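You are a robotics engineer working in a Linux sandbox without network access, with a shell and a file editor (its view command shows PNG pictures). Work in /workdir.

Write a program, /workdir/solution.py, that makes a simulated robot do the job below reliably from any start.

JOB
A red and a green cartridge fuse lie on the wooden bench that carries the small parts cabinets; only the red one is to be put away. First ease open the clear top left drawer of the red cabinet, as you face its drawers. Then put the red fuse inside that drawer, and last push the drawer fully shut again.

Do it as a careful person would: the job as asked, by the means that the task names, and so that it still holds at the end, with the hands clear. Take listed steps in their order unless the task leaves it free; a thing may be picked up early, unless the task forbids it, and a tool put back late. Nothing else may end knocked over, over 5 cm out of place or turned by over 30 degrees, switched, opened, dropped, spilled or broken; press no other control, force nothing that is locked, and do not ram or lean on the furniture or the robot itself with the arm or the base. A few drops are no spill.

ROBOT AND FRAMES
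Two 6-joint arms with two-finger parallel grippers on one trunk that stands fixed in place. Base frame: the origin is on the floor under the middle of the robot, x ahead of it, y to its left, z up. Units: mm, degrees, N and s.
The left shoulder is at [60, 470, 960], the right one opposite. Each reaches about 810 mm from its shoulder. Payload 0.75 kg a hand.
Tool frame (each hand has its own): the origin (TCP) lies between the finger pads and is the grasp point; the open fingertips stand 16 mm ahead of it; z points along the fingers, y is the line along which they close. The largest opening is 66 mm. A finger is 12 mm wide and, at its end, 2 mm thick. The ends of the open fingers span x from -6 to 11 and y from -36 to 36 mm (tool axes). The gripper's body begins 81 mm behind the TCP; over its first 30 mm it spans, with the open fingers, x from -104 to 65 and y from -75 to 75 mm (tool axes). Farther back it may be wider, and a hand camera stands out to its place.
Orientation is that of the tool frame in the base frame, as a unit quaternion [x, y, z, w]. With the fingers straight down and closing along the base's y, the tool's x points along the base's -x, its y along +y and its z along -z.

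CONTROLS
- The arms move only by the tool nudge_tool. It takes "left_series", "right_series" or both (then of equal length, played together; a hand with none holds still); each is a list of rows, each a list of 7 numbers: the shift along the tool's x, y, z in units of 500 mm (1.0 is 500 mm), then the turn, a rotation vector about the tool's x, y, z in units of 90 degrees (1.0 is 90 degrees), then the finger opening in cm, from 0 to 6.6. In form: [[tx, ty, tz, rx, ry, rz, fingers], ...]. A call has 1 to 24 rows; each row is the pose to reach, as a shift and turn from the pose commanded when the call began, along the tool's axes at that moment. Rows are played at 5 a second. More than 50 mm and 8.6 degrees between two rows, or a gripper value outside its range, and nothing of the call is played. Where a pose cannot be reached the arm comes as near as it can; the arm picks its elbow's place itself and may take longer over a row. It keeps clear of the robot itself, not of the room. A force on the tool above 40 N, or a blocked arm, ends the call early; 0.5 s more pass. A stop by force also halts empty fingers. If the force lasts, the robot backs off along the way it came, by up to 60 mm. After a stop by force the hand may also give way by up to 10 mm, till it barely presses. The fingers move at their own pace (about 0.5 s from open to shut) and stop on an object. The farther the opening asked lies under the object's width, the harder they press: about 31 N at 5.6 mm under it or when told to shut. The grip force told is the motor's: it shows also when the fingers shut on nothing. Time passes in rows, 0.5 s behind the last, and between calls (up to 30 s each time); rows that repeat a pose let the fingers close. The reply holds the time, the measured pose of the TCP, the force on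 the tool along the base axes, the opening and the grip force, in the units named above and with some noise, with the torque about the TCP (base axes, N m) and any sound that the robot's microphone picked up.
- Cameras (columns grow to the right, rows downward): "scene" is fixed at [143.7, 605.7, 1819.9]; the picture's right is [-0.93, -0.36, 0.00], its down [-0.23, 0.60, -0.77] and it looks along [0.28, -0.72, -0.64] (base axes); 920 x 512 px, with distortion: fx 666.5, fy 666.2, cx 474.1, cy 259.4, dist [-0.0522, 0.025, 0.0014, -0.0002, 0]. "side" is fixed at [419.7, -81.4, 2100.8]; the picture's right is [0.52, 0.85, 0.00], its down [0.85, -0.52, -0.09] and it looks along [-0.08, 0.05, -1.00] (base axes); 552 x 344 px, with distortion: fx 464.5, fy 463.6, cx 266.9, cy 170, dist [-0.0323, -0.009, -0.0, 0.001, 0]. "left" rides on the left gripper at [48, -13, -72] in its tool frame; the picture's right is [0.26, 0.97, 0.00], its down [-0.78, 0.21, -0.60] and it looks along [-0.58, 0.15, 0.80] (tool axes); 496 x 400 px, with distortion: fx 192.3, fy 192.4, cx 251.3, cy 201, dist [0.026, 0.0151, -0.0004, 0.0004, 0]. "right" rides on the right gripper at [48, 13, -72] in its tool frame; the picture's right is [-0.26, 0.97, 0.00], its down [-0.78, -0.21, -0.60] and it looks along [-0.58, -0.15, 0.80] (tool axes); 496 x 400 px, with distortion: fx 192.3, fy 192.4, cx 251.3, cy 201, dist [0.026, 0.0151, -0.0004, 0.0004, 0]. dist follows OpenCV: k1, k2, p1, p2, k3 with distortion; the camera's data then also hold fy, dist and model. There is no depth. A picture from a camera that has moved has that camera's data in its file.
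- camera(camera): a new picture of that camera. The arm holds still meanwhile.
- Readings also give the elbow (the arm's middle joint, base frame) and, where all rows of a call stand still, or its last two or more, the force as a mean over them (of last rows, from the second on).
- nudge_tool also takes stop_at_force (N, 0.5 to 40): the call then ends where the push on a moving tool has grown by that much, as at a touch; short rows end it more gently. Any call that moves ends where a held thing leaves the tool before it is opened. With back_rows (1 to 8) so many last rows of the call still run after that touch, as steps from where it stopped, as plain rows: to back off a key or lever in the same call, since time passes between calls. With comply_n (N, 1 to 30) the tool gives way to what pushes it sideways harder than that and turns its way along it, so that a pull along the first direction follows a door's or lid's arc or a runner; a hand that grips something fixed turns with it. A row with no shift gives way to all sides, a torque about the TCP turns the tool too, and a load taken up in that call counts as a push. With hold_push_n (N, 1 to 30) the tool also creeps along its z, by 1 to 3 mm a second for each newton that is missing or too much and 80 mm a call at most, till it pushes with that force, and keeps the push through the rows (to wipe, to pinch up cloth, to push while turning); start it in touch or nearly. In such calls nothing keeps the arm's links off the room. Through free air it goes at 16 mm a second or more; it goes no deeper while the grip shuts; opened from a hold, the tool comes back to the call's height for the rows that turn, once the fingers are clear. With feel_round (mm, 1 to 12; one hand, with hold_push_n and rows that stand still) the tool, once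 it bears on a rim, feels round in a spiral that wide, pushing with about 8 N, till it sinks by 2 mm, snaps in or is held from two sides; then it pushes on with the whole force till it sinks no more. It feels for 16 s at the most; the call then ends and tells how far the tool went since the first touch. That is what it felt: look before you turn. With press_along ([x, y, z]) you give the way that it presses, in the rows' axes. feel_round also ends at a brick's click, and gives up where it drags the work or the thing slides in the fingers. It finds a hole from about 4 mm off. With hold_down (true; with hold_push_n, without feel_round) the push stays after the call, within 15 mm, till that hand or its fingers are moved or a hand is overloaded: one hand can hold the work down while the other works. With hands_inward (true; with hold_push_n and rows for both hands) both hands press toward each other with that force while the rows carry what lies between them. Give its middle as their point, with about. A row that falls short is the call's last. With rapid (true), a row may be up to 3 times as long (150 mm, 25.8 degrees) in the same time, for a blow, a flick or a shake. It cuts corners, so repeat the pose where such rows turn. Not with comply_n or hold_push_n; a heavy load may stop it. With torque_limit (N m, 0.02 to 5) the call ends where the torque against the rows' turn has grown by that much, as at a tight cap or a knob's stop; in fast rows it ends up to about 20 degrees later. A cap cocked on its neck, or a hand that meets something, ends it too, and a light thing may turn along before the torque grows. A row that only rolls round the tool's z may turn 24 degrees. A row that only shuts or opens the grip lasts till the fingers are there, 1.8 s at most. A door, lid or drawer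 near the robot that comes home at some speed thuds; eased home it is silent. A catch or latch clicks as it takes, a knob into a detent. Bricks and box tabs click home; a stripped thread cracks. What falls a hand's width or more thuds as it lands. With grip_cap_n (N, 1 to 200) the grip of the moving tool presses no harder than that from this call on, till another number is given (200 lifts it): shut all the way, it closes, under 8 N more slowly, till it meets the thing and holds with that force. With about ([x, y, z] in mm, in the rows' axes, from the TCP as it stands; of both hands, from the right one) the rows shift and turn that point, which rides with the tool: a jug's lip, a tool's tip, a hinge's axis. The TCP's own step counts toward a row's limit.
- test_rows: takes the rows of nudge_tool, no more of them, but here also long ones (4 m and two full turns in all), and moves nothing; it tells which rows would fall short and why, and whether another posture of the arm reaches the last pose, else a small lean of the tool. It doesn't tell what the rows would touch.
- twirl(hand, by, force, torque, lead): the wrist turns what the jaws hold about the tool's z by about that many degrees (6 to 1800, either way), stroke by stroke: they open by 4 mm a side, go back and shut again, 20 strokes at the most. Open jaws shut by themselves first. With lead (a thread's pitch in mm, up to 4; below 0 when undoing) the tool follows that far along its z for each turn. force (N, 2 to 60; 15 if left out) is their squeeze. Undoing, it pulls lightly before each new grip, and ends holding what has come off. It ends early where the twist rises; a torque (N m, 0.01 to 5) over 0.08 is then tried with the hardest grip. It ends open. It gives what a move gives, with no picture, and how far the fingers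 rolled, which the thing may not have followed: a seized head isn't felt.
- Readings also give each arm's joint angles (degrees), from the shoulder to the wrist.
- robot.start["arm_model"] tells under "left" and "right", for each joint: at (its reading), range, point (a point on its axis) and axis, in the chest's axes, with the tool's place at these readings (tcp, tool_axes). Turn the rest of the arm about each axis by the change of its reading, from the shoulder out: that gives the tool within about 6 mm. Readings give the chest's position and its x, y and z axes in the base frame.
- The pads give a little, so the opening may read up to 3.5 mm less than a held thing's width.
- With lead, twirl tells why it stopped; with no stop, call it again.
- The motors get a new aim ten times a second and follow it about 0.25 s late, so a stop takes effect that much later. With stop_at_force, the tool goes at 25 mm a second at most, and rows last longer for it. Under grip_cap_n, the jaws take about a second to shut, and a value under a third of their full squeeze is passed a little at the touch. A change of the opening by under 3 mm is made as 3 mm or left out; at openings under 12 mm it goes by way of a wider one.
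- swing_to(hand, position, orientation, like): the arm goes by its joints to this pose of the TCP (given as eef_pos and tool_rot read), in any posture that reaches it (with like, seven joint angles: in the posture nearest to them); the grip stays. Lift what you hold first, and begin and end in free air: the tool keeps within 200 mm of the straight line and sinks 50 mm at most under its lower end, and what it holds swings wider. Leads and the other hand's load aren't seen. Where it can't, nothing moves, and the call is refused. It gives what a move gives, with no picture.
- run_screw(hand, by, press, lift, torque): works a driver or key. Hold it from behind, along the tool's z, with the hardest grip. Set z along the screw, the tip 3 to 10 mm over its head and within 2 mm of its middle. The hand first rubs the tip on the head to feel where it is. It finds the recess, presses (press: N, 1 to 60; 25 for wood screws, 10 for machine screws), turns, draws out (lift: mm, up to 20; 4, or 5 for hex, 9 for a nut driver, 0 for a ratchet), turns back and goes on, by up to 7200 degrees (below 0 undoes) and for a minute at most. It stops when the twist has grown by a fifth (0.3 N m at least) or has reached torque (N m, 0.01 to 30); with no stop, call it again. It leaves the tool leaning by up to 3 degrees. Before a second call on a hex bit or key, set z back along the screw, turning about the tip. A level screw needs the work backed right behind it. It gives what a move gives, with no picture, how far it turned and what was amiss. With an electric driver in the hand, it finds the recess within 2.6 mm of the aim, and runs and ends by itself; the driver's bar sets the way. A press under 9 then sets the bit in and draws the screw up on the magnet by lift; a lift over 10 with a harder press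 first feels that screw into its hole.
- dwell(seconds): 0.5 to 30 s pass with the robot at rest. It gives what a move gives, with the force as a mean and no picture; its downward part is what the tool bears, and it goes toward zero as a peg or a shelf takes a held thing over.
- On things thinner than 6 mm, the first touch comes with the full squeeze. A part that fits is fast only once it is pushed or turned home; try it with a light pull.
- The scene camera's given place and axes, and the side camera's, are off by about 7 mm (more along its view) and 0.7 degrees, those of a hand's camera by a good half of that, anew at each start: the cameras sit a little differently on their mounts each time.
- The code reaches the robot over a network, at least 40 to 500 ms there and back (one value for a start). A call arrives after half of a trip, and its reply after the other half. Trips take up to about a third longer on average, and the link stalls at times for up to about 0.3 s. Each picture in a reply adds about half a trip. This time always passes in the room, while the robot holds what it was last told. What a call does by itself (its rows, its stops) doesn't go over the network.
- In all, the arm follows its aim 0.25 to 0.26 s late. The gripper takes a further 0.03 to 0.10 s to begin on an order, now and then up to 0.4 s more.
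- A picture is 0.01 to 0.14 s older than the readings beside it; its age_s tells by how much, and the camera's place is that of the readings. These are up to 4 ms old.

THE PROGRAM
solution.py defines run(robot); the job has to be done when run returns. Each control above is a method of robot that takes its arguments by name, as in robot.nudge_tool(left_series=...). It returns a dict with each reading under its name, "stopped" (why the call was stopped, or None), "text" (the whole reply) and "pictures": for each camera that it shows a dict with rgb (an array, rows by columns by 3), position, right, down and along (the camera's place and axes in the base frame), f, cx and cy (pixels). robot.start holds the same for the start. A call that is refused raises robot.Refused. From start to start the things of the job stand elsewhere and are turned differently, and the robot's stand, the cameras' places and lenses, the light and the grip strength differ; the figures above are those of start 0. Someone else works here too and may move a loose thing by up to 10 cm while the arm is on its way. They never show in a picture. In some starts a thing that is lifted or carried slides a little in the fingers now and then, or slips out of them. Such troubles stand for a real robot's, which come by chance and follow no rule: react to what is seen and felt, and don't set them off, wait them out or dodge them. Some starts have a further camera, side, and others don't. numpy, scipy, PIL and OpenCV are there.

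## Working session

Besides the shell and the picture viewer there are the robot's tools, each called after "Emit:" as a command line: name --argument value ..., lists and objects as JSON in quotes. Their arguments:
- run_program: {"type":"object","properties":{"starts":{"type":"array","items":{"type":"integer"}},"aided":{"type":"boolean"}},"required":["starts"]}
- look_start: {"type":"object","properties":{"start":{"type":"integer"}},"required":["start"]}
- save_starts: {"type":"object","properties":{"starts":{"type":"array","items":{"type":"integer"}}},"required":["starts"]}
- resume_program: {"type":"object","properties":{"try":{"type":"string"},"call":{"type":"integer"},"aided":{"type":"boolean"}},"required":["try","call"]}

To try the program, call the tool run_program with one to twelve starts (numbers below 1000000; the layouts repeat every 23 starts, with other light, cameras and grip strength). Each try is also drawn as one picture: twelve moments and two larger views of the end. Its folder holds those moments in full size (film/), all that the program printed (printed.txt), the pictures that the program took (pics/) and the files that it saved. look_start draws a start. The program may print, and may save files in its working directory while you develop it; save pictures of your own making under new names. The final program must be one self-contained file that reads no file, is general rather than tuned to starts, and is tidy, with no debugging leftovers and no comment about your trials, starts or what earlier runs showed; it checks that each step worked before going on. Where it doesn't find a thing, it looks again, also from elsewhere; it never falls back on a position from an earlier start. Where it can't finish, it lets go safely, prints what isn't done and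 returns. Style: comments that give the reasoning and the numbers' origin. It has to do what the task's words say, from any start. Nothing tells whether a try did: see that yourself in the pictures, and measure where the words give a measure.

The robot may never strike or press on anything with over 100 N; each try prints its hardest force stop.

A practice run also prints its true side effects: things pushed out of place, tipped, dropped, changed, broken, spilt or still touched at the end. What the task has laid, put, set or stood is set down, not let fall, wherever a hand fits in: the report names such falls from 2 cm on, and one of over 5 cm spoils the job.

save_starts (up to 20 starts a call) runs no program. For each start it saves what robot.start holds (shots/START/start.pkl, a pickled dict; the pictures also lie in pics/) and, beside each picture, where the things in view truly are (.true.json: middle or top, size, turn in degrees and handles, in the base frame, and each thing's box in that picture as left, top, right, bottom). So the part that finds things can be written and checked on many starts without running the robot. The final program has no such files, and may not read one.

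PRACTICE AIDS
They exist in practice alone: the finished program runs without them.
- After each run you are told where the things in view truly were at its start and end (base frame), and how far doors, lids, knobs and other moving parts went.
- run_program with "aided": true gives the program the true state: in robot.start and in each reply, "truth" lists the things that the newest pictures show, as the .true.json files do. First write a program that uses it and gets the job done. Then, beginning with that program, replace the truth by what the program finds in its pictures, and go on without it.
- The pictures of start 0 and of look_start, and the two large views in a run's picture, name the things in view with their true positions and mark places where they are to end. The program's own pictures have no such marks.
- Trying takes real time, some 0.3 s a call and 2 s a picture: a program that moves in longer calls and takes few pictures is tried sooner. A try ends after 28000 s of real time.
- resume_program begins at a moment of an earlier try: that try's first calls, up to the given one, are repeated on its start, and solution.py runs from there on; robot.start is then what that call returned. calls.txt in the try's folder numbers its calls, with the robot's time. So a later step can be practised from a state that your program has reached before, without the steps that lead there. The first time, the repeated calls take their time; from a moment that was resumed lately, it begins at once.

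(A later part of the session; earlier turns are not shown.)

```bash
cd /workdir; cat dev/p4_plan.py; cat dev/p0_debug.py
```

```text
# ---------------------------------------------------------------- planning

PICK_OPENING = 38.0     # 10 mm of play a side round the fuse's 18 mm body
DROP_OPENING = 23.0     # the drawer is only 83 mm wide, and the fingers' roots add 52
PICK_LEAN = 38 * DEG    # the wrist can't reach the drawer with much less, and with much
                        # more the hand's rail meets the drawer's rim
PICK_AHEAD = 10.0       # a fuse held beyond its middle hangs lower when the hand leans more;
                        # this leaves the fingers 7 mm short of the cap
HOVER = 42.0            # this far back from a grasp the tips clear any fuse by 15 mm
# A fuse in the tool frame, as the grasp for the drawer holds it.
HELD_AXIS = np.array([np.cos(PICK_LEAN), 0, np.sin(PICK_LEAN)])
USUAL_HOLD = Fuse([3, 0, 7] - PICK_AHEAD * HELD_AXIS, HELD_AXIS)


def back_off(stance, distance):
    """Stances that far back along the way in: halfway between up and along the fingers."""
    return shifted(stance, distance * unit([0, 0, 1] - pose_at(stance)[1][..., 2]))


def grasp_at(middle, heading, lean, roll):
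    """Stances with the fingers round a lying fuse's point and their tips on the bench."""
    angles = np.stack(np.broadcast_arrays(heading, lean, roll), -1)
    axes = pose_at(np.concatenate([0 * angles, angles], -1))[1]
    slope = np.abs(axes[..., 2, :])
    # The lowest corner of the tips is 5 mm to the side in x and 10.5 mm in y.
    bite = (FUSE_RADIUS - 5 * slope[..., 0] - 10.5 * slope[..., 1]) / np.maximum(slope[..., 2], 0.1)
    between = TIP - bite[..., None] * [0, 0, 1]
    return np.concatenate([middle - apply(axes, between), angles], -1)


def bench_cost(arm, stances, balls):
    """The cost of coming down to stances at the bench, and whether they can be done."""
    q, strain = arm.joints(np.stack([back_off(stances, d) for d in (0, 28, 56)], -2))
    gaps = arm.gaps(q, balls, landing=True).min(-2)
    strain = strain.max(-1)
    cost = crowding(gaps, 20) + 50 * strain ** 2 + (lack(q[..., 0, 2], STEADY_BEND) / DEG) ** 2
    return cost, (gaps.min(-1) > 7) & (strain < 2)


def plan_grasp(arm, fuse, for_drawer):
    """The best grasp of a fuse on the bench as (stance, cost), or None.

    For the drawer the fuse must sit squarely in the leaning hand. Just to shift it on
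    the bench, the hand may be rolled or askew and may hold it off its middle.
    """
    balls = hand_balls(arm.name, PICK_OPENING, 24)
    wanted = np.array([0, PICK_LEAN, 0, PICK_AHEAD] if for_drawer else [0, 20 * DEG, 0, 0])
    allowed = np.array([4 * DEG, 12 * DEG, 12 * DEG, 5] if for_drawer else
                       [30 * DEG, 55 * DEG, 36 * DEG, 20])

    def judge(grasps):
        heading, lean, roll, shift = grasps.T
        ahead = shift * np.sign(np.cos(heading - fuse.yaw))
        stances = grasp_at(fuse.middle + ahead[:, None] * fuse.axis, heading, lean, roll)
        askew = (heading - fuse.yaw + np.pi / 2) % np.pi - np.pi / 2
        off = np.abs(np.c_[askew, lean, roll, shift] - wanted) / allowed
        cost, possible = bench_cost(arm, stances, balls)
        cost += (150 * off ** 2 + 1e5 * lack(-off, -0.9) ** 2).sum(1)
        cost += 15 * np.abs(arm.joints(stances)[0][:, 5] - arm.reading[5])     # spares turning
        return stances, cost, possible & (off.max(1) < 1)

    found = []
    for heading in (fuse.yaw, fuse.yaw + np.pi):
        best = search(lambda grasps, _: -judge(grasps)[1], wanted + [heading, 0, 0, 0], allowed / 2,
                      ((400, 1.0), (200, 0.4), (150, 0.15), (100, 0.05)), keep=8)[0]
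        stances, cost, possible = judge(best[None])
        if possible[0]:
            found.append((stances[0], cost[0]))
    return min(found, key=lambda plan: plan[1], default=None)


def plan_lookout(arm, grasp):
    """A roomy stance near a grasp, with its spot and many drawers in the camera's view."""
    balls = arm.shape(PICK_OPENING, 32)
    points = np.r_[[grasp[:3]], BOTH_OUTLINES[0][::7]]
    steps = np.array([30, 30, 25, 8 * DEG, 8 * DEG, 8 * DEG])

    def score(stances, _):
        q, strain = arm.joints(stances)
        tcp, axes = pose_at(stances)
        local = (points - (tcp + axes @ arm.lens)[:, None]) @ (axes @ arm.lens_axes)
        depth = np.maximum(local[..., 2], 1)
        right, down = local[..., 0] / depth, local[..., 1] / depth
        # The fingers leave the picture free from its top down to 17 degrees over its axis.
        free = (np.abs(right) < 1.2) & (down > -0.98) & (down < -0.3) & (depth < 380)
        cost = crowding(arm.gaps(q, balls), 45) + 50 * strain ** 2 + 10 * lack(free.sum(1), 20)
        cost += 400 * right[:, 0] ** 2 + 3000 * (down[:, 0] + 0.5) ** 2
        cost += 0.02 * (depth[:, 0] - 220) ** 2 + 6 * (((stances - grasp) / steps)[:, 3:] ** 2).sum(1)
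        return -cost - 300 * np.abs(q[:, 5] - arm.joints(grasp)[0][5])

    return search(score, back_off(grasp, 130), steps,
                  ((400, 1.2), (300, 0.7), (200, 0.4), (200, 0.2)), keep=8)[0]


def resting(held, middle, angles, floor):
    """Stances that bring a held fuse's middle over (x, y) and it or the tips onto a floor.

    Also returns how far the fuse's middle has yet to sink when it is let go there.
    """
    axes = pose_at(np.c_[0 * angles, angles])[1]
    tips = np.array([[x, y, TIP[2], 0] for x in (-2, 8) for y in (-11, 11)])
    low = np.r_[held.balls(), tips]
    z = floor - (axes[:, 2] @ low[:, :3].T - low[:, 3]).min(1)
    offset = axes @ held.middle
    return (np.c_[middle - offset[:, :2], z, angles], z + offset[:, 2] - floor - FUSE_RADIUS)


def plan_spot(arm, grasp, placer):
    """Where arm should lay its fuse down so that placer can grasp it for the drawer.

    The hand leans as it did in the grasp, so that the fuse is level. Failing any other
    spot, it goes back to where it was taken from.
    """
    balls = arm.shape(PICK_OPENING, 32)
    empty = hand_balls(placer.name, PICK_OPENING, 32)
    here = arm.pose()[0]

    def next_cost(middle, heading):
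        point = middle + PICK_AHEAD * turn(2, heading)[..., 0]
        return bench_cost(placer, grasp_at(point, heading, PICK_LEAN, 0.0), empty)[0]

    def judge(spots):
        angles = np.c_[spots[:, 2], np.tile(grasp[4:], (len(spots), 1))]
        stances = resting(arm.held, spots[:, :2], angles, BENCH_Z)[0]
        cost, possible = bench_cost(arm, stances, balls)
        axis = pose_at(stances)[1] @ arm.held.axis
        yaw = np.arctan2(axis[:, 1], axis[:, 0])
        middle = np.c_[spots[:, :2], np.full(len(spots), BENCH_Z + FUSE_RADIUS)]
        # The fuse may come to lie a little turned, so the next grasp must allow for that.
        cost += np.min([next_cost(middle, yaw + end - 15 * DEG) + next_cost(middle, yaw + end + 15 * DEG)
                        for end in (0, np.pi)], 0)
        cost += 0.05 * (spots[:, 0] + 110) ** 2
        cost += 0.1 * np.linalg.norm(spots[:, :2] - here[:2], axis=1)
        cost += 20 * np.abs(arm.joints(stances)[0][:, 5] - arm.reading[5])
        return stances, cost, possible

    seeds = lattice((-110, -110, 1), (-250, 350, 21), (0, 345 * DEG, 24))
    best = search(lambda spots, _: -judge(spots)[1], seeds, [10, 15, 8 * DEG],
                  ((0, 1.0), (150, 1.0), (100, 0.3)), keep=8)[0]
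    stances, _, possible = judge(best[None])
    return stances[0] if possible[0] else grasp


def plan_drawer(arm, held):
    """Stances from the fuse's place in the drawer up into the open, and their cost.

    Returns None where the arm can't set the fuse down there. The arm is nearly at full
    stretch and the fingers nearly fill the drawer, so lean, yaw and roll are traded
    against the gaps, level by level.
    """
    balls = np.r_[hand_balls(arm.name, DROP_OPENING, 5), held.balls()]
    steps = np.array([8, 2, 4, 3 * DEG, 4 * DEG, 2 * DEG])

    def cost_of(stances, wanted):
        q, strain = arm.joints(stances)
        gaps = arm.gaps(q, balls, hollow=True)
        cost = crowding(gaps, wanted) + 10 * crowding(gaps, 1) + 4 * strain ** 2
        return cost + 0.3 * (lack(q[..., 2], STEADY_BEND) / DEG) ** 2, gaps.min(-1), strain

    def lowest(guesses):
        stances, fall = resting(held, guesses[:, :2], guesses[:, 3:], DRAWER_FLOOR)
        height = np.abs(guesses[:, 2]) + 1
        stances[:, 2] += height
        cost, gap, strain = cost_of(stances, 7)
        fall += height
        return stances, cost + 0.25 * fall ** 2 + 12 * lack(-fall, -14) ** 2, gap, strain, fall

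    # A search may get stuck with a finger beyond a wall, so there are three.
    rounds = [(250, scale) for scale in np.geomspace(1.2, 0.05, 7)]
    best = max((search(lambda guesses, _: -lowest(guesses)[1],
                       [-arm.room.travel / 2, 0, height, 0, lean * DEG, 0], steps, rounds, keep=8)
                for height, lean in ((2, 38), (6, 44), (10, 50))), key=lambda found: found[1])[0]
    stance, cost, gap, strain, fall = (part[0] for part in lowest(best[None]))
    debug_plan(arm, stance, cost, gap, strain, fall)  #DEBUG
    if gap < -2.5 or strain > 5 or fall > 30:
        return None
    way = [stance]
    while arm.gaps(arm.joints(way[-1])[0], balls).min() < 14 and len(way) < 10:
        above = shifted(way[-1], [0, 0, 13])

        def score(stances, _):
            return -cost_of(stances, 6 + 2 * len(way))[0] - 4 * (((stances - above) / steps) ** 2).sum(1)

        way.append(search(score, above, steps * [1, 1, 0, 1, 1, 1],
                          ((150, 0.7), (120, 0.3), (100, 0.1)), keep=6)[0])
    return np.array(way), cost


import pickle  #DEBUG
NO_SIDE = False  #DEBUG
LAST, FITS, LOG, VERBOSE = [], [], [], [True]  #DEBUG
def say(*a):  #DEBUG
    import numpy  #DEBUG
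    numpy.set_printoptions(precision=1, suppress=True, linewidth=200, legacy="1.25")  #DEBUG
    if VERBOSE[0] == "file":  #DEBUG
        with open("debug.txt", "a") as f: print(*a, file=f)  #DEBUG
    elif VERBOSE[0]: print(*a)  #DEBUG
def debug_look(arm, view, before, fit):  #DEBUG
    now = arm.pose()  #DEBUG
    LOG.append(dict(kind="look", arm=arm.name, reading=arm.reading, state=arm.state, cov=arm.cov, lens=arm.lens, lens_axes=arm.lens_axes, n=fit[2] if fit else 0, width=arm.width, travel=arm.room.travel, rgb=view.rgb.astype("uint8"), focus=view.focus, centre=view.centre, dist=view.dist, place=view.place, axes=view.axes, pose=now, before=before))  #DEBUG
    say("  look", sum(e["kind"] == "look" for e in LOG) - 1, arm.name, fit[2] if fit else None, "at", now[0], "jump", now[0] - before[0], rotvec(now[1] @ before[1].T) / DEG, "off", arm.state[:6] / DEG)  #DEBUG
def debug_move(arm, way, touch, missed):  #DEBUG
    LOG.append(dict(kind="move", arm=arm.name, goal=arm.aim, way=way, touch=touch, reading=arm.reading, trim=arm.trim.copy(), missed=missed, held=arm.held is not None))  #DEBUG
    if touch or np.linalg.norm(missed) > 3: say("    move", "T" if touch else "", arm.pose()[0], "err", -missed, "trim", arm.trim, way[:3], "F", arm.force, "bend %.0f" % (arm.reading[2] / DEG))  #DEBUG
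def debug_route(arm, effort, gaps, bends, path):  #DEBUG
    say("    route", effort, "gaps %.0f %.0f %.0f" % (gaps[0], gaps.min(), gaps[-1]), "bend %.0f" % (abs(bends).max() / DEG), "dq", (path[-1] - path[0]) / DEG, "minx %.0f" % (arm.link.forward(path)[0][:, 0].min() + arm.state[6]))  #DEBUG
def debug_plan(arm, stance, cost, gap, strain, fall):  #DEBUG
    say("  drawer plan", arm.name, stance[:3], stance[3:] / DEG, "cost %.0f gap %.1f strain %.1f fall %.1f" % (cost, gap, strain, fall))  #DEBUG
```

```bash
cd /workdir; cat dev/p5_job.py
```

```text
# ---------------------------------------------------------------- the job

TAB_OPENING = 30.0      # the tips clear the tab by 13 mm and stay within the drawer's front
TAB_PLAY = 2.5          # between the fingertips and the drawer's front, when pinching
LOOK_OPENING = 20.0     # nearly shut fingers hide the least of the picture
PULL = DRAWER_TRAVEL - 4        # the fuse needs all the room, but the stop is not to be hit


def survey_stance(x, y, z):
    """The hand leans forward so that its camera sees the bench and the drawers above it."""
    return np.array([x, y, z, np.pi, -20 * DEG, 0])


class Job:
    def __init__(self, robot):
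        self.robot, self.room = robot, Room()
        self.arms = [Arm(robot, name, self.room) for name in ("right", "left")]
        self.fixed = [name for name in ("side", "scene") if name in robot.start["pictures"]]
        if NO_SIDE: self.fixed = ["scene"]  #DEBUG
        self.awake = []         # the arms that have found their true pose
        self.placer = None      # the arm that works at the drawer
        self.roll = None        # of its hand at the drawer's tab
        self.fuse = None        # the red fuse on the bench, as last seen
        self.grasp = None       # the stance in which it was last picked up
        self.laid = False       # whether it was let go inside the drawer
        self.blocked = False    # whether the hand failed to get down into the drawer
        self.left_to_do = ["open the drawer", "put the red fuse into it", "shut it"]

    def do(self):
        self.find_bench()
        self.choose_placer()
        for task in (self.open_drawer, self.stow_fuse, self.shut_drawer):
            say("==", task.__name__)  #DEBUG
            task()
            self.left_to_do.pop(0)

    def clear_away(self):
        """Lay down what a hand still holds, and bring the arms back to where they began."""
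        for arm in self.awake:
            try:
                if arm.held is not None:
                    self.put_on_bench(arm)
                arm.go_home()
            except (Trouble, self.robot.Refused) as why:
                print("The %s arm is not parked: %s." % (arm.name, why))

    # ------------------------------------------------------------ finding things

    def find_bench(self):
        """Find the red cabinet, roughly in all pictures and then on its grid of drawers."""
        views = [View(self.robot.start["pictures"][name]) for name in self.fixed]
        for aside in (200, 380):
            for arm in self.arms:
                # This pose reaches less far ahead than the hand does at the start.
                arm.opening = LOOK_OPENING
                arm.follow(survey_stance(280, arm.side * aside, 1230), 28)
                view = arm.picture()
                arm.learn_mount(view)
                found = find_cabinet(views + [view])
                say("cabinet", found, "lens", arm.lens - arm.given_lens)  #DEBUG
                if found is not None:
                    arm.set_bench(*found)
                    arm.locate(view)
                    if arm.located:
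                        self.awake.append(arm)
                        self.other(arm).set_bench(*self.bench())
                        self.note_fuses(view)
                        return
                    arm.set_bench(np.zeros(3), 0)       # back to the base frame
                arm.move(arm.home)
        raise Trouble("the red cabinet was not found")

    def bench(self):
        """The bench frame's origin and yaw in the base frame, by the arm that knows best."""
        arm = min(self.awake, key=lambda arm: arm.cov[0, 0])
        yaw = -arm.state[0]
        say("origin", arm.link.shoulder - turn(2, yaw) @ arm.state[6:], round(yaw / DEG, 1))  #DEBUG
        return arm.link.shoulder - turn(2, yaw) @ arm.state[6:], yaw

    def other(self, arm):
        return self.arms[arm is self.arms[0]]

    def use(self, arm):
        """Clear the other arm away; an arm's first task is to find its own true pose."""
        self.other(arm).go_home()
        if arm not in self.awake:
            arm.set_bench(*self.bench())
            self.awake.append(arm)
            arm.opening = LOOK_OPENING
            arm.go(survey_stance(-260, arm.state[7] - arm.side * 270, 105))
            arm.learn_mount(arm.picture())
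            self.note_green(arm.fix())

    def note_green(self, view):
        self.room.green = find_on_bench(view, "green") or self.room.green

    def note_fuses(self, view):
        self.note_green(view)
        self.fuse = find_on_bench(view, "red")
        say("  fuse", self.fuse and (self.fuse.middle, round(self.fuse.yaw / DEG)), LAST[-1:], "green", self.room.green and self.room.green.middle)  #DEBUG

    def seek_fuse(self):
        """Find the red fuse on the bench, from the fixed cameras or else from the hands."""
        origin, yaw = self.bench()
        for name in self.fixed:
            view = View(self.robot.camera(camera=name)["pictures"][name])
            view.place = (view.place - origin) @ turn(2, yaw)
            view.axes = turn(2, -yaw) @ view.axes
            self.note_fuses(view)
            if self.fuse:
                return True
        for arm in (self.placer, self.other(self.placer)):
            self.use(arm)
            for inward in (450, 300, 150, 0):
                y = arm.state[7] - arm.side * inward
                if BENCH_RIGHT < y < BENCH_LEFT:
                    arm.opening = LOOK_OPENING
                    arm.go(survey_stance(-270, y, -20))
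                    self.note_fuses(arm.look())
                    if self.fuse:
                        return True
        return False

    def choose_placer(self):
        """The arm that fits into the open drawer best also opens and shuts it."""
        self.room.travel = PULL
        plans = [plan_drawer(arm, USUAL_HOLD) for arm in self.arms]
        self.room.travel = 0.0
        if not any(plans):
            raise Trouble("neither arm reaches into the drawer")
        self.placer = self.arms[np.argmin([plan[1] if plan else np.inf for plan in plans])]

    # ------------------------------------------------------------ the drawer

    def tab_line(self, *outs):
        """Level stances whose fingertips stand so far before the shut drawer's front."""
        return np.array([[DRAWER_FRONT - TIP[2] - out, 0, 0, 0, 90 * DEG, self.roll] for out in outs])

    def choose_roll(self):
        """One finger goes over the tab and one under it. The camera is on the left, where
        it sees most of the red cabinet, unless a joint is then within 4 degrees of its limit."""
        self.roll = -90 * DEG
        if self.placer.joints(self.tab_line(0, 90, 180))[1].max() > 4:
            self.roll = 90 * DEG

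    def tips_out(self):
        return DRAWER_FRONT - TIP[2] - self.placer.pose()[0][0]

    def slide_to(self, out, pace):
        """Move along the drawer's runners; returns how far out the tips have got."""
        now = self.tips_out()
        outs = np.linspace(now, out, 2 + int(abs(out - now) / 20))[1:]
        self.placer.follow(self.tab_line(*outs), pace, touch=True)
        return self.tips_out()

    def come_to_tab(self):
        """Bring the open fingers squarely in front of the tab."""
        arm = self.placer
        self.use(arm)
        arm.opening = TAB_OPENING
        for _ in range(4):
            self.choose_roll()
            far, near = self.tab_line(self.room.travel + 60, self.room.travel + 28)
            arm.go(far)
            arm.fix()
            within_limits = arm.joints(self.tab_line(0))[1][0] < 7.5
            if within_limits and arm.settle(near, 2.5):
                arm.look()
                if arm.settle(near, 2.0):
                    return
        raise Trouble("the hand can't be brought to the drawer's tab")

    def open_drawer(self):
        """Pinch the tab and pull, at 35 mm a second and over the last 12 mm at 15."""
        arm = self.placer
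        for _ in range(4):
            self.come_to_tab()
            self.slide_to(TAB_PLAY, 7)
            # The tab reads 2.6 mm between the fingers, and nothing reads 0.
            start, travel, pinched = self.tips_out(), 0.0, 1.2 < arm.grip(0) < 6
            if pinched:
                self.slide_to(start + PULL - 12, 7)
                travel = self.slide_to(start + PULL, 3) - start
                pinched = arm.width > 1.2
            say("  travel", start, travel, arm.width)  #DEBUG
            self.room.travel = np.clip(travel, 0, DRAWER_TRAVEL)
            arm.grip(TAB_OPENING)
            self.slide_to(travel + 45, 12)
            if pinched and travel > PULL - 6:
                return
            if travel > 0:
                self.shut_drawer()      # the tab got away; only a shut drawer's place is sure
        raise Trouble("the drawer could not be pulled open")

    def shut_drawer(self):
        """Push the front with both fingertips, at last in small steps, till it stalls."""
        arm = self.placer
        for _ in range(3):
            self.come_to_tab()
            self.slide_to(min(20, self.tips_out()), 7)
            arm.look()
            stalled = arm.feel(self.tab_line(3.5)[0], [1, 0, 0], 20, 1.2)
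            arm.look()
            gap = self.tips_out()
            say("  gap", gap, stalled)  #DEBUG
            self.room.travel = max(gap, 0)
            self.slide_to(self.room.travel + 50, 10)
            if stalled and gap < 5:     # the camera tells the hand's place to 2 or 3 mm
                return
        raise Trouble("the drawer stops %.0f mm short of shut" % self.room.travel)

    # ------------------------------------------------------------ the fuse

    def stow_fuse(self):
        """Bring the fuse into the drawer, by way of a better spot on the bench if need be."""
        self.fuse = None
        for _ in range(12):
            if self.fuse is None and not self.seek_fuse():
                if self.laid:
                    print("The fuse was let go in the drawer, but could not be seen there.")
                    return
                raise Trouble("the red fuse was not found")
            arm, grasp, for_drawer = self.choose_grasp()
            say("= pick", arm.name, for_drawer, grasp[:3], grasp[3:] / DEG)  #DEBUG
            self.use(arm)
            if not self.pick(arm, grasp, for_drawer):
                continue
            self.blocked = False
            if for_drawer and self.put_in_drawer(arm):
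                return
            if arm.held is not None:
                self.put_on_bench(arm)
                if self.blocked:    # the drawer may have been pushed in unnoticed
                    self.shut_drawer()
                    self.open_drawer()
        raise Trouble("the red fuse could not be brought into the drawer")

    def choose_grasp(self):
        """The arm and grasp for the fuse as it lies, and whether that suits the drawer."""
        plan = plan_grasp(self.placer, self.fuse, True)
        if plan:
            return self.placer, plan[0], True
        options = [(plan_grasp(arm, self.fuse, False), arm) for arm in self.arms]
        options = [(plan[1], arm, plan[0]) for plan, arm in options if plan]
        if not options:
            raise Trouble("the red fuse lies where no hand can take it")
        _, arm, grasp = min(options, key=lambda option: option[0])
        return arm, grasp, False

    def pick(self, arm, grasp, for_drawer):
        """Take the fuse off the bench; False where it has to be sought or planned for anew."""
        arm.opening = PICK_OPENING
        arm.go(plan_lookout(arm, grasp))
        # Someone may move the fuse, so it is looked at until the hand is right over it.
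        for _ in range(5):
            self.note_fuses(arm.look())
            plan = self.fuse and plan_grasp(arm, self.fuse, for_drawer)
            if not plan:
                return False
            grasp = plan[0]
            say("  grasp", grasp[:3], grasp[3:] / DEG, round(plan[1]))  #DEBUG
            if arm.miss(back_off(grasp, HOVER)) < 12:
                break
            arm.go(back_off(grasp, HOVER))
        else:
            return False
        fuse, self.fuse, self.grasp, self.laid = self.fuse, None, grasp, False
        self.land(arm, grasp)
        # The body reads 16 mm between the fingers, and the caps 19.
        if 12 < arm.grip(0) < 26:
            tcp, axes = arm.pose()
            flat = axes * [1, 0, 1]     # the fingers centre and align the fuse
            arm.held = Fuse((fuse.middle - tcp) @ flat, fuse.axis @ flat)
        else:
            arm.grip(PICK_OPENING)
        say("  gripped", arm.width, arm.pose()[0] - grasp[:3])  #DEBUG
        return self.rise(arm, grasp)

    def land(self, arm, stance):
        """Come down from the hover until the fingertips, or the fuse, touch the bench."""
        arm.follow(back_off(stance, 26), 8)
        arm.follow([back_off(stance, 12), back_off(stance, 3)], 6, touch=True)
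        arm.feel(stance, [0, 0, -1], 18, 2.0)

    def rise(self, arm, stance):
        """Leave the bench and look for the fuse; returns whether it is in the hand."""
        away = np.zeros(3)
        if arm.held is not None:    # a fuse from close to a cabinet must pass its tabs
            tcp, axes = arm.pose()
            foremost = tcp[0] + (arm.held.balls()[:, :3] @ axes[0]).max() + FUSE_RADIUS
            away[0] = -max(foremost + TAB_DEPTH + 8, 0)
        arm.follow([shifted(back_off(stance, distance), share * away)
                    for distance, share in ((8, 0), (24, 1), (56, 1))], 12)
        view = arm.look()
        if not self.check_hold(arm, view):
            self.note_fuses(view)
        return arm.held is not None

    def check_hold(self, arm, view):
        """Whether the fuse is still in the hand; notes how it sits there now."""
        if arm.held is not None:
            seen = find_held(view, arm.held, arm.lens, arm.lens_axes)
            say("  hold", arm.width, seen and (seen.middle, seen.axis * 57), LAST[-1:])  #DEBUG
            arm.held = seen or arm.held
        return arm.held is not None

    def put_on_bench(self, arm):
        """Lay the held fuse down where the placer can grasp it for the drawer."""
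        stance = plan_spot(arm, self.grasp, self.placer)
        say("= relay to", stance[:3], stance[3:] / DEG)  #DEBUG
        arm.go(plan_lookout(arm, stance))
        view = arm.look()
        self.note_green(view)
        if self.check_hold(arm, view):
            # The look may have shown the green fuse, or that the red one has slid.
            stance = plan_spot(arm, self.grasp, self.placer)
            arm.go(back_off(stance, HOVER))
        if arm.held is not None:
            self.land(arm, stance)
            arm.grip(PICK_OPENING)
            self.rise(arm, stance)

    def put_in_drawer(self, arm):
        """Lay the held fuse into the drawer; returns whether it is seen lying there."""
        plan = plan_drawer(arm, arm.held)
        if plan is None:
            return False
        arm.go(plan[0][-1])
        for _ in range(3):
            if arm.held is None or not self.check_hold(arm, arm.fix()):
                break
            plan = plan_drawer(arm, arm.held)
            if plan is None:
                return False
            self.lower(arm, plan[0])
        return arm.held is None and self.look_into_drawer(arm, plan[0][-1])

    def lower(self, arm, way):
        """Go down a way into the drawer, let go if its end is reached, and come up again."""
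        arm.follow(way[-1], 12)
        # With the fuse at the rim there is still room to correct; below it there is none.
        arm.follow(way[-2:1:-1], 8, touch=True)
        planned = arm.held
        if self.check_hold(arm, arm.look()) and np.linalg.norm(arm.held.middle - planned.middle) < 6:
            arm.follow(way[2:0:-1], 5, touch=True)
            arm.sink(way[0])
            say("  down", arm.pose()[0] - way[0][:3])  #DEBUG
            if arm.held is not None and arm.miss(way[0]) < 10:
                arm.grip(DROP_OPENING)
                self.laid = True
            self.blocked = not self.laid
        for _ in range(5):      # a stop must not leave the hand between the walls
            if arm.follow(way[way[:, 2] > min(arm.pose()[0][2], way[-2, 2])], 7, touch=True):
                return
        raise Trouble("the hand is caught in the drawer")

    def look_into_drawer(self, arm, above):
        """Whether the fuse lies in the drawer; the fingers hide a part from each place."""
        arm.grip(WIDE_OPEN)
        for shift in ((0, 0, 0), (-20, 30 * arm.side, 25), (-35, 0, 10), (-45, -25 * arm.side, 15)):
            if any(shift):
                arm.go(shifted(above, shift))
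            lying = find_lying(arm.look(), "red", (-self.room.travel, 0), (-35, 35), DRAWER_FLOOR)
            say("  in drawer", lying and (lying.middle, round(lying.yaw / DEG)), LAST[-1:])  #DEBUG
            if lying:
                return True
        return False


def run(robot):
    VERBOSE[0] = "file"  #DEBUG
    job = Job(robot)
    try:
        job.do()
    except (Trouble, robot.Refused) as why:
        print("Stopped: %s. Not done: %s." % (why, ", ".join(job.left_to_do)))
    job.clear_away()
    pickle.dump(LOG, open("log.pkl", "wb"))  #DEBUG
```

```bash
cd /workdir; ls runs | tail -8; d=$(ls -d runs/015*239*); echo $d; ls $d; cat $d/printed.txt; cut -c1-190 $d/debug.txt | head -150; cat dev/common.py dev/show2.py dev/show3.py
```

```text
014_start127
014_start130
014_start135
015_start237
015_start239
015_start242
015_start246
015_start251
runs/015_start239
calls.txt
debug.txt
film
film.png
log.pkl
pics
printed.txt
solution.py
  LOST at [-145.  125.  -38.]
  STOPPED stopped in row 9 (left hand): the held thing left the tool; the commanded pose is now the measured one [-145.  125.  -38.]
  LOST at [-113.  114.  -37.]
  STOPPED stopped in row 22 (left hand): the held thing left the tool; the commanded pose is now the measured one [-113.  114.  -37.]
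Stopped: the red fuse lies where no hand can take it. Not done: put the red fuse into it, shut it.
cabinet (array([ 543.3,    6.5, 1123. ]), 0.006415364411274008) lens [-0.3 -1.7  5. ]
  look 0 right 216 at [-262.6 -200.4  106.5] jump [1.3 4.1 0.1] [-1.5  1.8  2.3] off [-0.1  0.1  0.1  1.   1.4 -2. ]
origin [ 537.8   -0.3 1119.6] 0.1
  fuse (array([-127.5,   -0.9, -254.3]), 158) [(0.97, 0.95, True)] green [-102.7  158.6 -253.4]
  drawer plan right [-52.8   4.9  -3.2] [ 7.6 49.6  1.5] cost 221 gap 0.0 strain 1.3 fall 14.6
  drawer plan left [-51.7  -7.1  -3.5] [-7.8 49.3 -3.7] cost 200 gap 0.9 strain 1.1 fall 14.3
== open_drawer
    route 0 gaps 255 179 200 bend 0 dq [-60.6 -18.3  31.3  18.4  -1.6 -51.9] minx -263
origin [ 537.8   -0.3 1119.6] 0.1
    route 0 gaps 168 168 252 bend 0 dq [-61.3  17.2 -28.9  18.6   0.4 -53.5] minx -260
  look 1 left 204 at [-268.1  202.3  100.1] jump [-8.2  2.7 -2.8] [-1.5  1.7 -1.1] off [-0.3 -0.1 -0.  -2.5 -0.3 -0.5]
    route 0 gaps 258 46 46 bend 0 dq [ -5.9  37.8   1.1  77.7 -40.9  44.4] minx -268
  look 2 left 77 at [-72.8   6.5  -4.5] jump [ 6.2  6.7 -4.8] [1.2 0.  1. ] off [ 0.9  0.4  0.3 -2.2 -0.5 -0.2]
  look 3 left 73 at [-47.9  -1.   -1.1] jump [-0.5  0.3  0.4] [-0.  -0.4 -0. ] off [ 1.   0.5  0.2 -1.7 -0.5 -0.5]
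    move T [-21.9   1.    0.4] err [-0.4  1.   0.4] trim [-0.1  0.5  1. ] [ 1.  1. -1.] F [ 3.2 -5.2 -1.3] bend 40
    move T [-129.2   -0.2    0.3] err [ 1.7 -0.2  0.4] trim [-0.1  0.5  1. ] [-1. -1.  1.] F [ 2.7 -4.6  0.2] bend 58
    move T [-142.    -0.     0.4] err [0.9 0.1 0. ] trim [-0.1  0.5  1. ] [-1. -1.  1.] F [  4.4 -13.    1.1] bend 60
  travel 2.8976625229799424 120.13586111546527 2.8
    move T [-184.5    0.9    3.6] err [-0.4  1.   3.6] trim [-0.1  0.5  1. ] [-1. -1.  1.] F [ 0.4 -1.9 -1.1] bend 63
== stow_fuse
origin [ 535.7  -18.5 1120.3] -1.0
  fuse None [(0.67, 0.07, True)] green [ -96.4  179.9 -254.1]
  fuse (array([-116.1,   12.4, -254.7]), 158) [(0.89, 0.7, True)] green [ -97.   173.8 -252.7]
= pick left True [-113.1   11.2 -250.9] [337.8  38.    0. ]
    route 1 gaps 35 33 65 bend 6 dq [ 18.9 -20.3  21.5 -71.8 -36.8 131.9] minx -201
  look 4 left 58 at [-186.9   64.4 -106.3] jump [-0.3 -4.   0.3] [-0.5 -0.1 -0.6] off [ 0.8  0.9 -0.3 -2.1 -1.1  0. ]
  fuse (array([-125.6,   -2.9, -256.3]), 158) [(0.95, 0.74, True)] green [-101.5  155.9 -252.5]
  grasp [-122.6   -4.1 -252.5] [338.2  38.    0. ] 0
    route 1 gaps 66 36 36 bend 3 dq [ -2.   24.6 -17.2  15.2   1.5   0.7] minx -187
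  look 5 left None at [-134.7   -0.6 -212.2] jump [0. 0. 0.] [0. 0. 0.] off [ 0.8  0.9 -0.3 -2.1 -1.1  0. ]
  fuse None [(0.95, 0.74, True)] green [-101.5  155.9 -252.5]
origin [ 536.8  -17.8 1120.5] -0.8
  fuse None [(0.99, 0.79, True)] green [ -97.4  179.3 -254.1]
  fuse (array([-137.2,   83.1, -254.3]), 13) [(0.93, 0.74, True)] green [ -97.3  173.6 -252.7]
= pick left True [-134.2   83.7 -250.4] [12.6 37.9  0.2]
    route 0 gaps 37 37 96 bend 0 dq [-11.1 -21.2   6.7   0.9  26.7 -36.2] minx -239
  look 6 left 102 at [-239.1   65.3  -77.3] jump [ 1.   1.3 -0.7] [ 0.1  0.5 -0. ] off [ 1.1  0.8 -0.3 -2.7 -1.   0.5]
  fuse (array([-144.4,   68.7, -253.8]), 11) [(0.93, 0.32, True)] green [-101.4  155.6 -252.1]
  grasp [-141.2   69.4 -250. ] [11.2 38.   0. ] 0
    route 0 gaps 96 39 39 bend 0 dq [ 8.2 19.4 -3.9  5.7 -6.1  3.2] minx -239
  look 7 left None at [-153.9   67.9 -210.4] jump [0. 0. 0.] [0. 0. 0.] off [ 1.1  0.8 -0.3 -2.7 -1.   0.5]
  fuse (array([-144.1,   70.7, -258.3]), 12) [(0.95, 0.73, True)] green [-100.1  160.2 -259.6]
  grasp [-141.    71.4 -254.5] [11.5 38.   0.2] 1
    move T [-142.7   70.8 -251.8] err [-0.7 -0.3 -0.1] trim [-0.4 -0.5 -0.3] [1. 1. 1.] F [-4.6  6.8 -4. ] bend 72
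    move T [-140.5   70.7 -253. ] err [ 0.5 -0.5  1.4] trim [-0.4 -0.5 -0.3] [1. 1. 0.] F [-1.5  5.1 -1.6] bend 71
    move T [-140.2   70.1 -252.9] err [ 1.  -1.2  3.9] trim [-0.4 -0.5 -0.3] [0. 1. 1.] F [-2.8  6.1 -0.2] bend 72
  gripped 16.6 [ 0.7 -1.   1.7]
  look 8 left None at [-159.4   65.2 -200. ] jump [0. 0. 0.] [0. 0. 0.] off [ 1.1  0.8 -0.3 -2.7 -1.   0.5]
  hold 16.6 (array([-6.6, -0.2,  3. ]), array([45.9,  1.3, 33.7])) [(0.92, 0.67, True)]
  drawer plan left [-59.3  -4.9   0.8] [-7.5 50.1 -7. ] cost 396 gap -1.6 strain 1.9 fall 15.8
    route 1 gaps 45 18 18 bend 20 dq [  5.    2.7 -44.6   2.4  -4.3  39.6] minx -159
  STOPPED stopped in row 9 (left hand): the held thing left the tool; the comman [-144.6  124.8  -38. ] [-2.5  5.1 -3.2] [-63.6 -63.2  63.5  46.1  81.6 111.3]
  look 9 left 47 at [-67.7  -6.8  82.7] jump [-2.4  0.8  6. ] [-0.1  0.1  0.1] off [ 0.9  0.3 -0.5 -2.8 -0.3  0.8]
  in drawer None [(0.92, 0.67, True)]
    route 0 gaps 43 43 64 bend 0 dq [-0.  -9.6 12.2  1.2 -2.3 -2.3] minx -85
  look 10 left 52 at [-85.   21.2 101.7] jump [ 0.4 -1.3 -0.8] [0.2 0.1 0. ] off [ 0.7  0.5 -0.5 -2.8 -0.2  0.7]
  in drawer None [(0.92, 0.67, True)]
    route 0 gaps 62 49 49 bend 0 dq [-3.2  4.1 -3.9  2.6  1.7 -2.7] minx -100
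  look 11 left 65 at [-100.8   -7.7   89.5] jump [-0.5 -0.   0.3] [0.  0.1 0.1] off [ 0.6  0.6 -0.5 -2.7  0.1  0.6]
  in drawer None [(0.92, 0.67, True)]
    route 0 gaps 49 49 54 bend 0 dq [ -2.1   8.1 -14.9  -0.9   6.    4.3] minx -110
  look 12 left 82 at [-109.6  -33.4   93.1] jump [ 0.8 -0.6  0.3] [-0.1  0.1  0. ] off [ 0.8  0.4 -0.1 -2.8 -0.2  0.4]
  in drawer None [(0.92, 0.67, True)]
origin [ 534.7  -15.1 1116.8] -0.8
  fuse None [(0.53, 0.47, True)] green [ -94.1  177.2 -252.7]
  fuse (array([ -43.7,  105.7, -255. ]), 90) [(0.96, 0.85, True)] green [ -93.5  167.6 -253.6]
= pick left False [ -51.2   99.  -246.6] [ 73.8  27.1 -32.6]
    route 1 gaps 53 34 46 bend 11 dq [ -6.2   0.4  28.2   0.6  24.4 -97.3] minx -224
  look 13 left 100 at [-188.2   37.5 -106.9] jump [ 0.5 -1.  -3. ] [-0.5  0.1 -0.2] off [ 0.8  0.4  0.3 -3.1 -1.  -0.1]
  fuse (array([ -54.6,   94.9, -254.1]), 87) [(1.0, 1.0, True)] green [-100.7  157.5 -255.9]
  grasp [ -61.    90.4 -245.7] [ 77.9  27.1 -30.6] 128
    route 1 gaps 48 22 22 bend 14 dq [15.2 11.3 -4.7 -6.4 -9.2  3.8] minx -220
  look 14 left 32 at [ -71.    80.  -207.2] jump [ 0.9 -0.4  0.2] [-0.1 -0.3 -0.1] off [ 0.8  0.4  0.3 -2.9 -1.2 -0.2]
  fuse (array([ -54.4,   95.2, -254.3]), 88) [(1.0, 1.0, True)] green [-100.7  157.5 -255.9]
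  grasp [ -60.    90.9 -245.1] [ 87.7   3.1 -30.8] 129
    route 1 gaps 22 21 21 bend 16 dq [  5.1 -13.9  21.3 -10.2 -24.2  -4.4] minx -183
  look 15 left 77 at [ -70.9   90.1 -205.7] jump [ 0.1  0.7 -1.2] [ 0.1 -0.1 -0.2] off [ 0.9  0.4  0.6 -2.7 -1.6 -0.2]
  fuse (array([ -54.2,   95.7, -254.6]), 88) [(1.0, 0.94, True)] green [-100.7  157.5 -255.9]
  grasp [ -60.4   88.9 -247.2] [ 73.8  36.  -26.8] 136
    route 1 gaps 22 22 25 bend 17 dq [ -6.   22.2 -35.6  12.3  36.6  13. ] minx -166
  look 16 left 27 at [ -74.3   77.  -207.9] jump [-1.4  0.2  1. ] [-0.1 -0.   0.3] off [ 0.8  0.4  0.5 -2.8 -1.3 -0.4]
  fuse (array([ -54.4,   96. , -254.8]), 88) [(1.0, 1.0, True)] green [-100.7  157.5 -255.9]
  grasp [ -60.1   92.3 -245.6] [ 87.5   3.7 -31. ] 130
    route 1 gaps 27 21 21 bend 10 dq [  6.2 -21.9  35.1 -12.  -35.7 -12.3] minx -159
  look 17 left 76 at [ -70.4   90.2 -207.6] jump [ 1.2 -0.2 -1.1] [ 0.  -0.2 -0.4] off [ 0.9  0.5  0.6 -2.6 -1.7 -0.2]
  fuse (array([ -54.1,   95.9, -254.4]), 88) [(1.0, 0.95, True)] green [-100.7  157.5 -255.9]
  grasp [ -60.4   89.7 -245.1] [ 83.8   6.8 -32. ] 134
    move T [ -61.4   90.  -238.9] err [-0.3  0.6  3.1] trim [-0.2  0.5 -0.8] [1. 1. 0.] F [-4.3  4.7 -0.6] bend 63
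    move T [ -60.9   89.4 -239.5] err [-0.4  0.1  5.5] trim [-0.2  0.5 -0.8] [1. 1. 0.] F [-1.4 -1.1  3.2] bend 63
    move T [ -60.8   89.2 -239.5] err [-0.4 -0.4  7.7] trim [-0.2  0.5 -0.8] [0. 1. 1.] F [-6.3  7.1  3.9] bend 63
  gripped 15.9 [ 0.1 -0.8  6.2]
    move  [ -75.9   88.2 -188.3] err [0.2 0.3 3. ] trim [-0.2  0.5 -0.8] [-1. -1. -1.] F [-1.2  0.6 -0.5] bend 62
  look 18 left 56 at [ -76.3   87.6 -189. ] jump [-0.1  0.5  0. ] [-0. -0.  0.] off [ 0.9  0.4  0.6 -2.6 -1.7 -0.2]
  hold 15.9 (array([ 6.5,  0.1, 16.7]), array([57. , -2. ,  1.1])) [(0.79, 1.0, True)]
= relay to [-116.    69.7 -237.3] [105.    6.8 -32. ]
    route 1 gaps 19 18 74 bend 9 dq [-21.9  16.6 -43.8  14.4  51.6 -24.3] minx -221
  look 19 left 221 at [-225.    17.3  -89.2] jump [-3.6  1.3  0.5] [-0.1  0.7  0.1] off [ 0.7  0.3  0.4 -3.2 -1.1 -0.2]
  hold 15.9 (array([ 5.1,  0.3, 19.7]), array([56.9, -1.4,  2.3])) [(0.94, 0.97, True)]
    route 1 gaps 76 32 36 bend 10 dq [ 13.1  -1.2  17.4 -13.2 -24.5   2.7] minx -225
    move  [-126.    39.2 -214.3] err [-0.6  0.7 -3.8] trim [ 0.2  0.4 -2.5] [1. 1. 1.] F [-0.5  1.2 -1.8] bend 38
    move T [-119.8   42.3 -235.8] err [-0.   0.6 -3.3] trim [ 0.4  0.1 -1.1] [1. 1. 1.] F [-2.4  5.4 -3.7] bend 40
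    move T [-118.    42.7 -238.4] err [ 0.7  0.4 -3.2] trim [ 0.4  0.1 -1.1] [1. 1. 1.] F [ 3.2 -7.6 -1.6] bend 40
    move T [-117.8   42.8 -238.8] err [ 1.   0.6 -1.6] trim [ 0.4  0.1 -1.1] [0. 1. 1.] F [-1.6  3.1 -4.4] bend 41
    move T [-117.9   42.9 -238.7] err [0.9 0.7 0.6] trim [ 0.4  0.1 -1.1] [0. 1. 1.] F [-3.5  7.  -2.6] bend 41
    move T [-117.9   42.9 -238.9] err [1.  0.7 2.5] trim [ 0.4  0.1 -1.1] [0. 1. 1.] F [ 4.3 -8.7  1.2] bend 41
    move T [-117.9   42.3 -238.8] err [1.  0.2 4.6] trim [ 0.4  0.1 -1.1] [0. 1. 1.] F [-1.9  3.2  0.6] bend 41
  look 20 left 89 at [-131.8   33.  -179.3] jump [-0.  -0.3  0.3] [ 0.1 -0.4 -0. ] off [ 0.5  0.3  0.4 -2.8 -1.2 -0.4]
  fuse (array([-107.7,   51.5, -257. ]), 109) [(1.0, 0.95, True)] green [-100.7  157.5 -255.9]
= pick left True [-106.6   48.6 -253.2] [288.7  38.5  -0.2]
    route 1 gaps 22 22 91 bend 17 dq [  26.   -51.1   71.5  -64.3  -61.7 -128.5] minx -265
  look 21 left 34 at [-151.1  167.7 -113.8] jump [-1.  -1.8  0.5] [ 0.1 -0.9 -0.3] off [ 0.2  0.2  0.6 -2.3 -1.9 -0.3]
  fuse (array([-107.7,   46.3, -259.2]), 107) [(1.0, 0.61, True)] green [-102.7  157.5 -259.1]
  grasp [-106.8   43.3 -255.2] [287.4  37.7   0.4] 1
    route 1 gaps 93 31 31 bend 1 dq [ -5.1  30.1 -25.4  -3.    6.4  -3.9] minx -151
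  look 22 left None at [-112.3   55.9 -216.8] jump [0. 0. 0.] [0. 0. 0.] off [ 0.2  0.2  0.6 -2.3 -1.9 -0.3]
  fuse (array([-112.7,   50.4, -256.8]), 108) [(1.0, 0.96, True)] green [-102.7  157.5 -259.1]
  grasp [-111.7   47.4 -252.9] [287.5  37.7   0.2] 1
    move T [-111.9   48.3 -248.2] err [ 0.1 -0.1  1.8] trim [ 0.7  0.7 -0.2] [-1.  1. -1.] F [-3.1  2.2 -2.2] bend 80
    move T [-109.8   45.6 -248.2] err [ 2.  -1.8  4.6] trim [ 0.7  0.7 -0.2] [-1.  1. -1.] F [ 0.5 -0.3 -1.2] bend 79
    move T [-109.7   45.7 -248.4] err [ 2.  -1.7  6.4] trim [ 0.7  0.7 -0.2] [0. 1. 1.] F [ 1.9 -1.5  1.9] bend 79
  gripped 16.6 [ 2.5 -1.2  4.5]
  look 23 left None at [-118.2   65.8 -200.3] jump [0. 0. 0.] [0. 0. 0.] off [ 0.2  0.2  0.6 -2.3 -1.9 -0.3]
  hold 16.6 (array([-8.9,  0.3,  1.7]), array([45.3, -0.4, 34.6])) [(0.9, 0.97, True)]
  drawer plan left [-48.4  -5.5   1. ] [-7.7 53.6 -3.9] cost 292 gap -0.6 strain 1.7 fall 14.9
    route 1 gaps 38 16 16 bend 22 dq [-17.5  10.5 -56.6  79.4  25.2 251.9] minx -124
  STOPPED stopped in row 22 (left hand): the held thing left the tool; the comma [-112.5  114.3  -37.1] [-6.6  5.2 -5.3] [-40.6 -72.4  75.7 -13.5  48.8 -50.3]
    move  [-55.4  -8.9  75.2] err [ 0.2 -0.4 -3.7] trim [0. 0. 0.] [-1.  1. -1.] F [ 10.4 -20.1  11.4] bend 26
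  look 24 left 35 at [-47.2  -5.6  66.5] jump [ 8.3  3.7 -5. ] [0.2 0.3 0.6] off [ 1.1  0.6  0.6 -2.5 -2.2 -0.3]
  in drawer None [(0.9, 0.97, True)]
    route 1 gaps 27 27 65 bend 1 dq [ -1.1 -10.2  10.4   0.9  -0.7  -0.9] minx -76
  look 25 left 49 at [-78.2  21.9 104.2] jump [-2.7  1.9  2.6] [0.8 0.3 0.8] off [ 0.6  0.8 -0.1 -2.2 -0.3 -0. ]
  in drawer None [(0.9, 0.97, True)]
    route 0 gaps 66 50 50 bend 0 dq [-2.8  3.9 -2.8  2.4  0.1 -3.3] minx -91
  look 26 left 66 at [-91.2  -8.   89.1] jump [-0.3  0.5  0.6] [0.1 0.1 0. ] off [ 0.6  0.8 -0.2 -2.4 -0.1  0.1]
  in drawer None [(0.9, 0.97, True)]
    route 0 gaps 50 50 55 bend 0 dq [ -2.2   8.2 -15.2  -1.2   5.8   4.4] minx -101
  look 27 left 85 at [-101.3  -35.6   91.6] jump [ 0.7 -0.3  1. ] [-0.2  0.1 -0.1] off [ 0.7  0.6 -0.1 -2.6 -0.2  0.1]
  in drawer None [(0.9, 0.97, True)]
origin [ 535.2  -15.7 1114.4] -0.7
  fuse None [(0.98, 0.79, True)] green [ -93.1  178.6 -253.7]
  fuse None [(1.0, 0.9, True)] green [ -93.   167.6 -252.4]
    route 1 gaps 52 35 120 bend 16 dq [  -6.5  -12.1   21.5  -29.    31.3 -193.3] minx -274
    move  [-269.9   30.2  -15.9] err [0.  0.4 4.1] trim [-0.3 -0.2  0.2] [ 1. -1.  0.] F [ 2.  -8.4  5.3] bend 38
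  look 28 left 86 at [-268.7   29.8  -15.7] jump [ 1.3 -0.8  0.5] [-1.   0.3 -0.4] off [ 1.   0.2  0.4 -3.4 -1.2  0.3]
  fuse None [(0.93, 0.96, True)] green [ -98.1  160.6 -259.1]
    route 0 gaps 122 121 170 bend 0 dq [  7.4 -29.6  41.2  -0.4 -12.    3.5] minx -270
  look 29 left 112 at [-271.1  181.3  -22. ] jump [-1.4  0.5 -0.9] [ 0.  -0.  -0.1] off [ 0.8 -0.   0.8 -3.3 -1.3  0.2]
  fuse None [(0.47, 0.22, True)] green [ -99.2  158.  -257.4]
    route 0 gaps 170 170 221 bend 0 dq [ 18.2 -23.3  20.5  -3.6  -2.5  18.2] minx -271
  look 30 left 115 at [-272.   328.5  -24.1] jump [-1.6 -1.3 -0.9] [0.  0.1 0. ] off [ 0.8  0.   0.8 -3.3 -1.3  0.1]
import pickle,json,glob,sys,time
for f in sorted(glob.glob('/workdir/dev/p[0-9]_*.py')): exec(open(f).read())
np.set_printoptions(precision=1,suppress=True,linewidth=200)
def load(s): return pickle.load(open(f'/workdir/shots/{s}/start.pkl','rb'))
def truth(s):
    th=[]
    for f in glob.glob(f'/workdir/shots/{s}/pics/*.true.json'): th+=json.load(open(f))['things']
    return np.array([t for t in th if t['name']=='top left connector cabinet drawer'][0]['handles'][0])+[10,0,0],[t for t in th if t['name']=='cartridge fuse'][0]
def rundir(run):
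    if isinstance(run,str) and ':' in run:
        a,b=run.split(':'); return f'/workdir/runs/{int(a):03d}_start{b}'
    return glob.glob(f'/workdir/runs/{int(run):03d}_*')[0]
def getlog(run): return pickle.load(open(rundir(run)+'/log.pkl','rb'))
def looks(run): return [e for e in getlog(run) if e['kind']=='look']
def view_of(e):
    return View(dict(rgb=e['rgb'],position=e['place'],right=e['axes'][:,0],down=e['axes'][:,1],along=e['axes'][:,2],f=e['focus'][0],fy=e['focus'][1],cx=e['centre'][0],cy=e['centre'][1],dist=e['dist']))
def montage(ims,name,cols=3):
    ims=list(ims)
    while len(ims)%cols: ims.append(ims[0]*0)
    cv2.imwrite('/workdir/v/'+name,np.vstack([np.hstack(ims[i:i+cols]) for i in range(0,len(ims),cols)])[...,::-1])
exec(open('common.py').read())
L=looks(sys.argv[1]); ims=[]
for i in map(int,sys.argv[2:]):
    e=L[i]; v=view_of(e); im=cv2.resize(np.clip(e['rgb']*1.0,0,255).astype('uint8'),None,fx=1.5,fy=1.5)
    t=e['travel']; f=DRAWER_FRONT-t
    segs=[((f,-44,27),(f,44,27)),((f,-44,27),(0,-44,27)),((f,44,27),(0,44,27)),((f,-44,-34),(f,44,-34)),((f-14,-29,0),(f-14,29,0))]
    for a,b in segs:
        uv,seen=v.project(np.linspace(a,b,25))
        for p in uv[seen]*1.5: cv2.circle(im,(int(p[0]),int(p[1])),1,(0,0,255),-1)
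    cv2.putText(im,f"{i} n={e['n']}",(4,590),0,.6,(0,255,0),2); ims.append(im[100:600,100:650])
    print(i,e['reading']/DEG,e['pose'][0])
montage(ims,'a.png',3)
exec(open('common.py').read())
ims=[]
for a in sys.argv[1:]:
    run,i=a.rsplit(':',1); e=looks(run)[int(i)]; v=view_of(e); im=np.ascontiguousarray(e['rgb'].copy())
    uv,seen=v.project(BOTH_OUTLINES[0])
    for p in uv[seen]: cv2.circle(im,(int(p[0]+.5),int(p[1]+.5)),0,(0,0,255),-1)
    cv2.putText(im,f"{a} n={e['n']}",(4,390),0,.6,(0,255,0),2); ims.append(im)
    print(a,e['reading']/DEG,e['pose'][0],np.sqrt(np.diag(e['cov'])[6:]))
montage(ims,'a.png',3)
```

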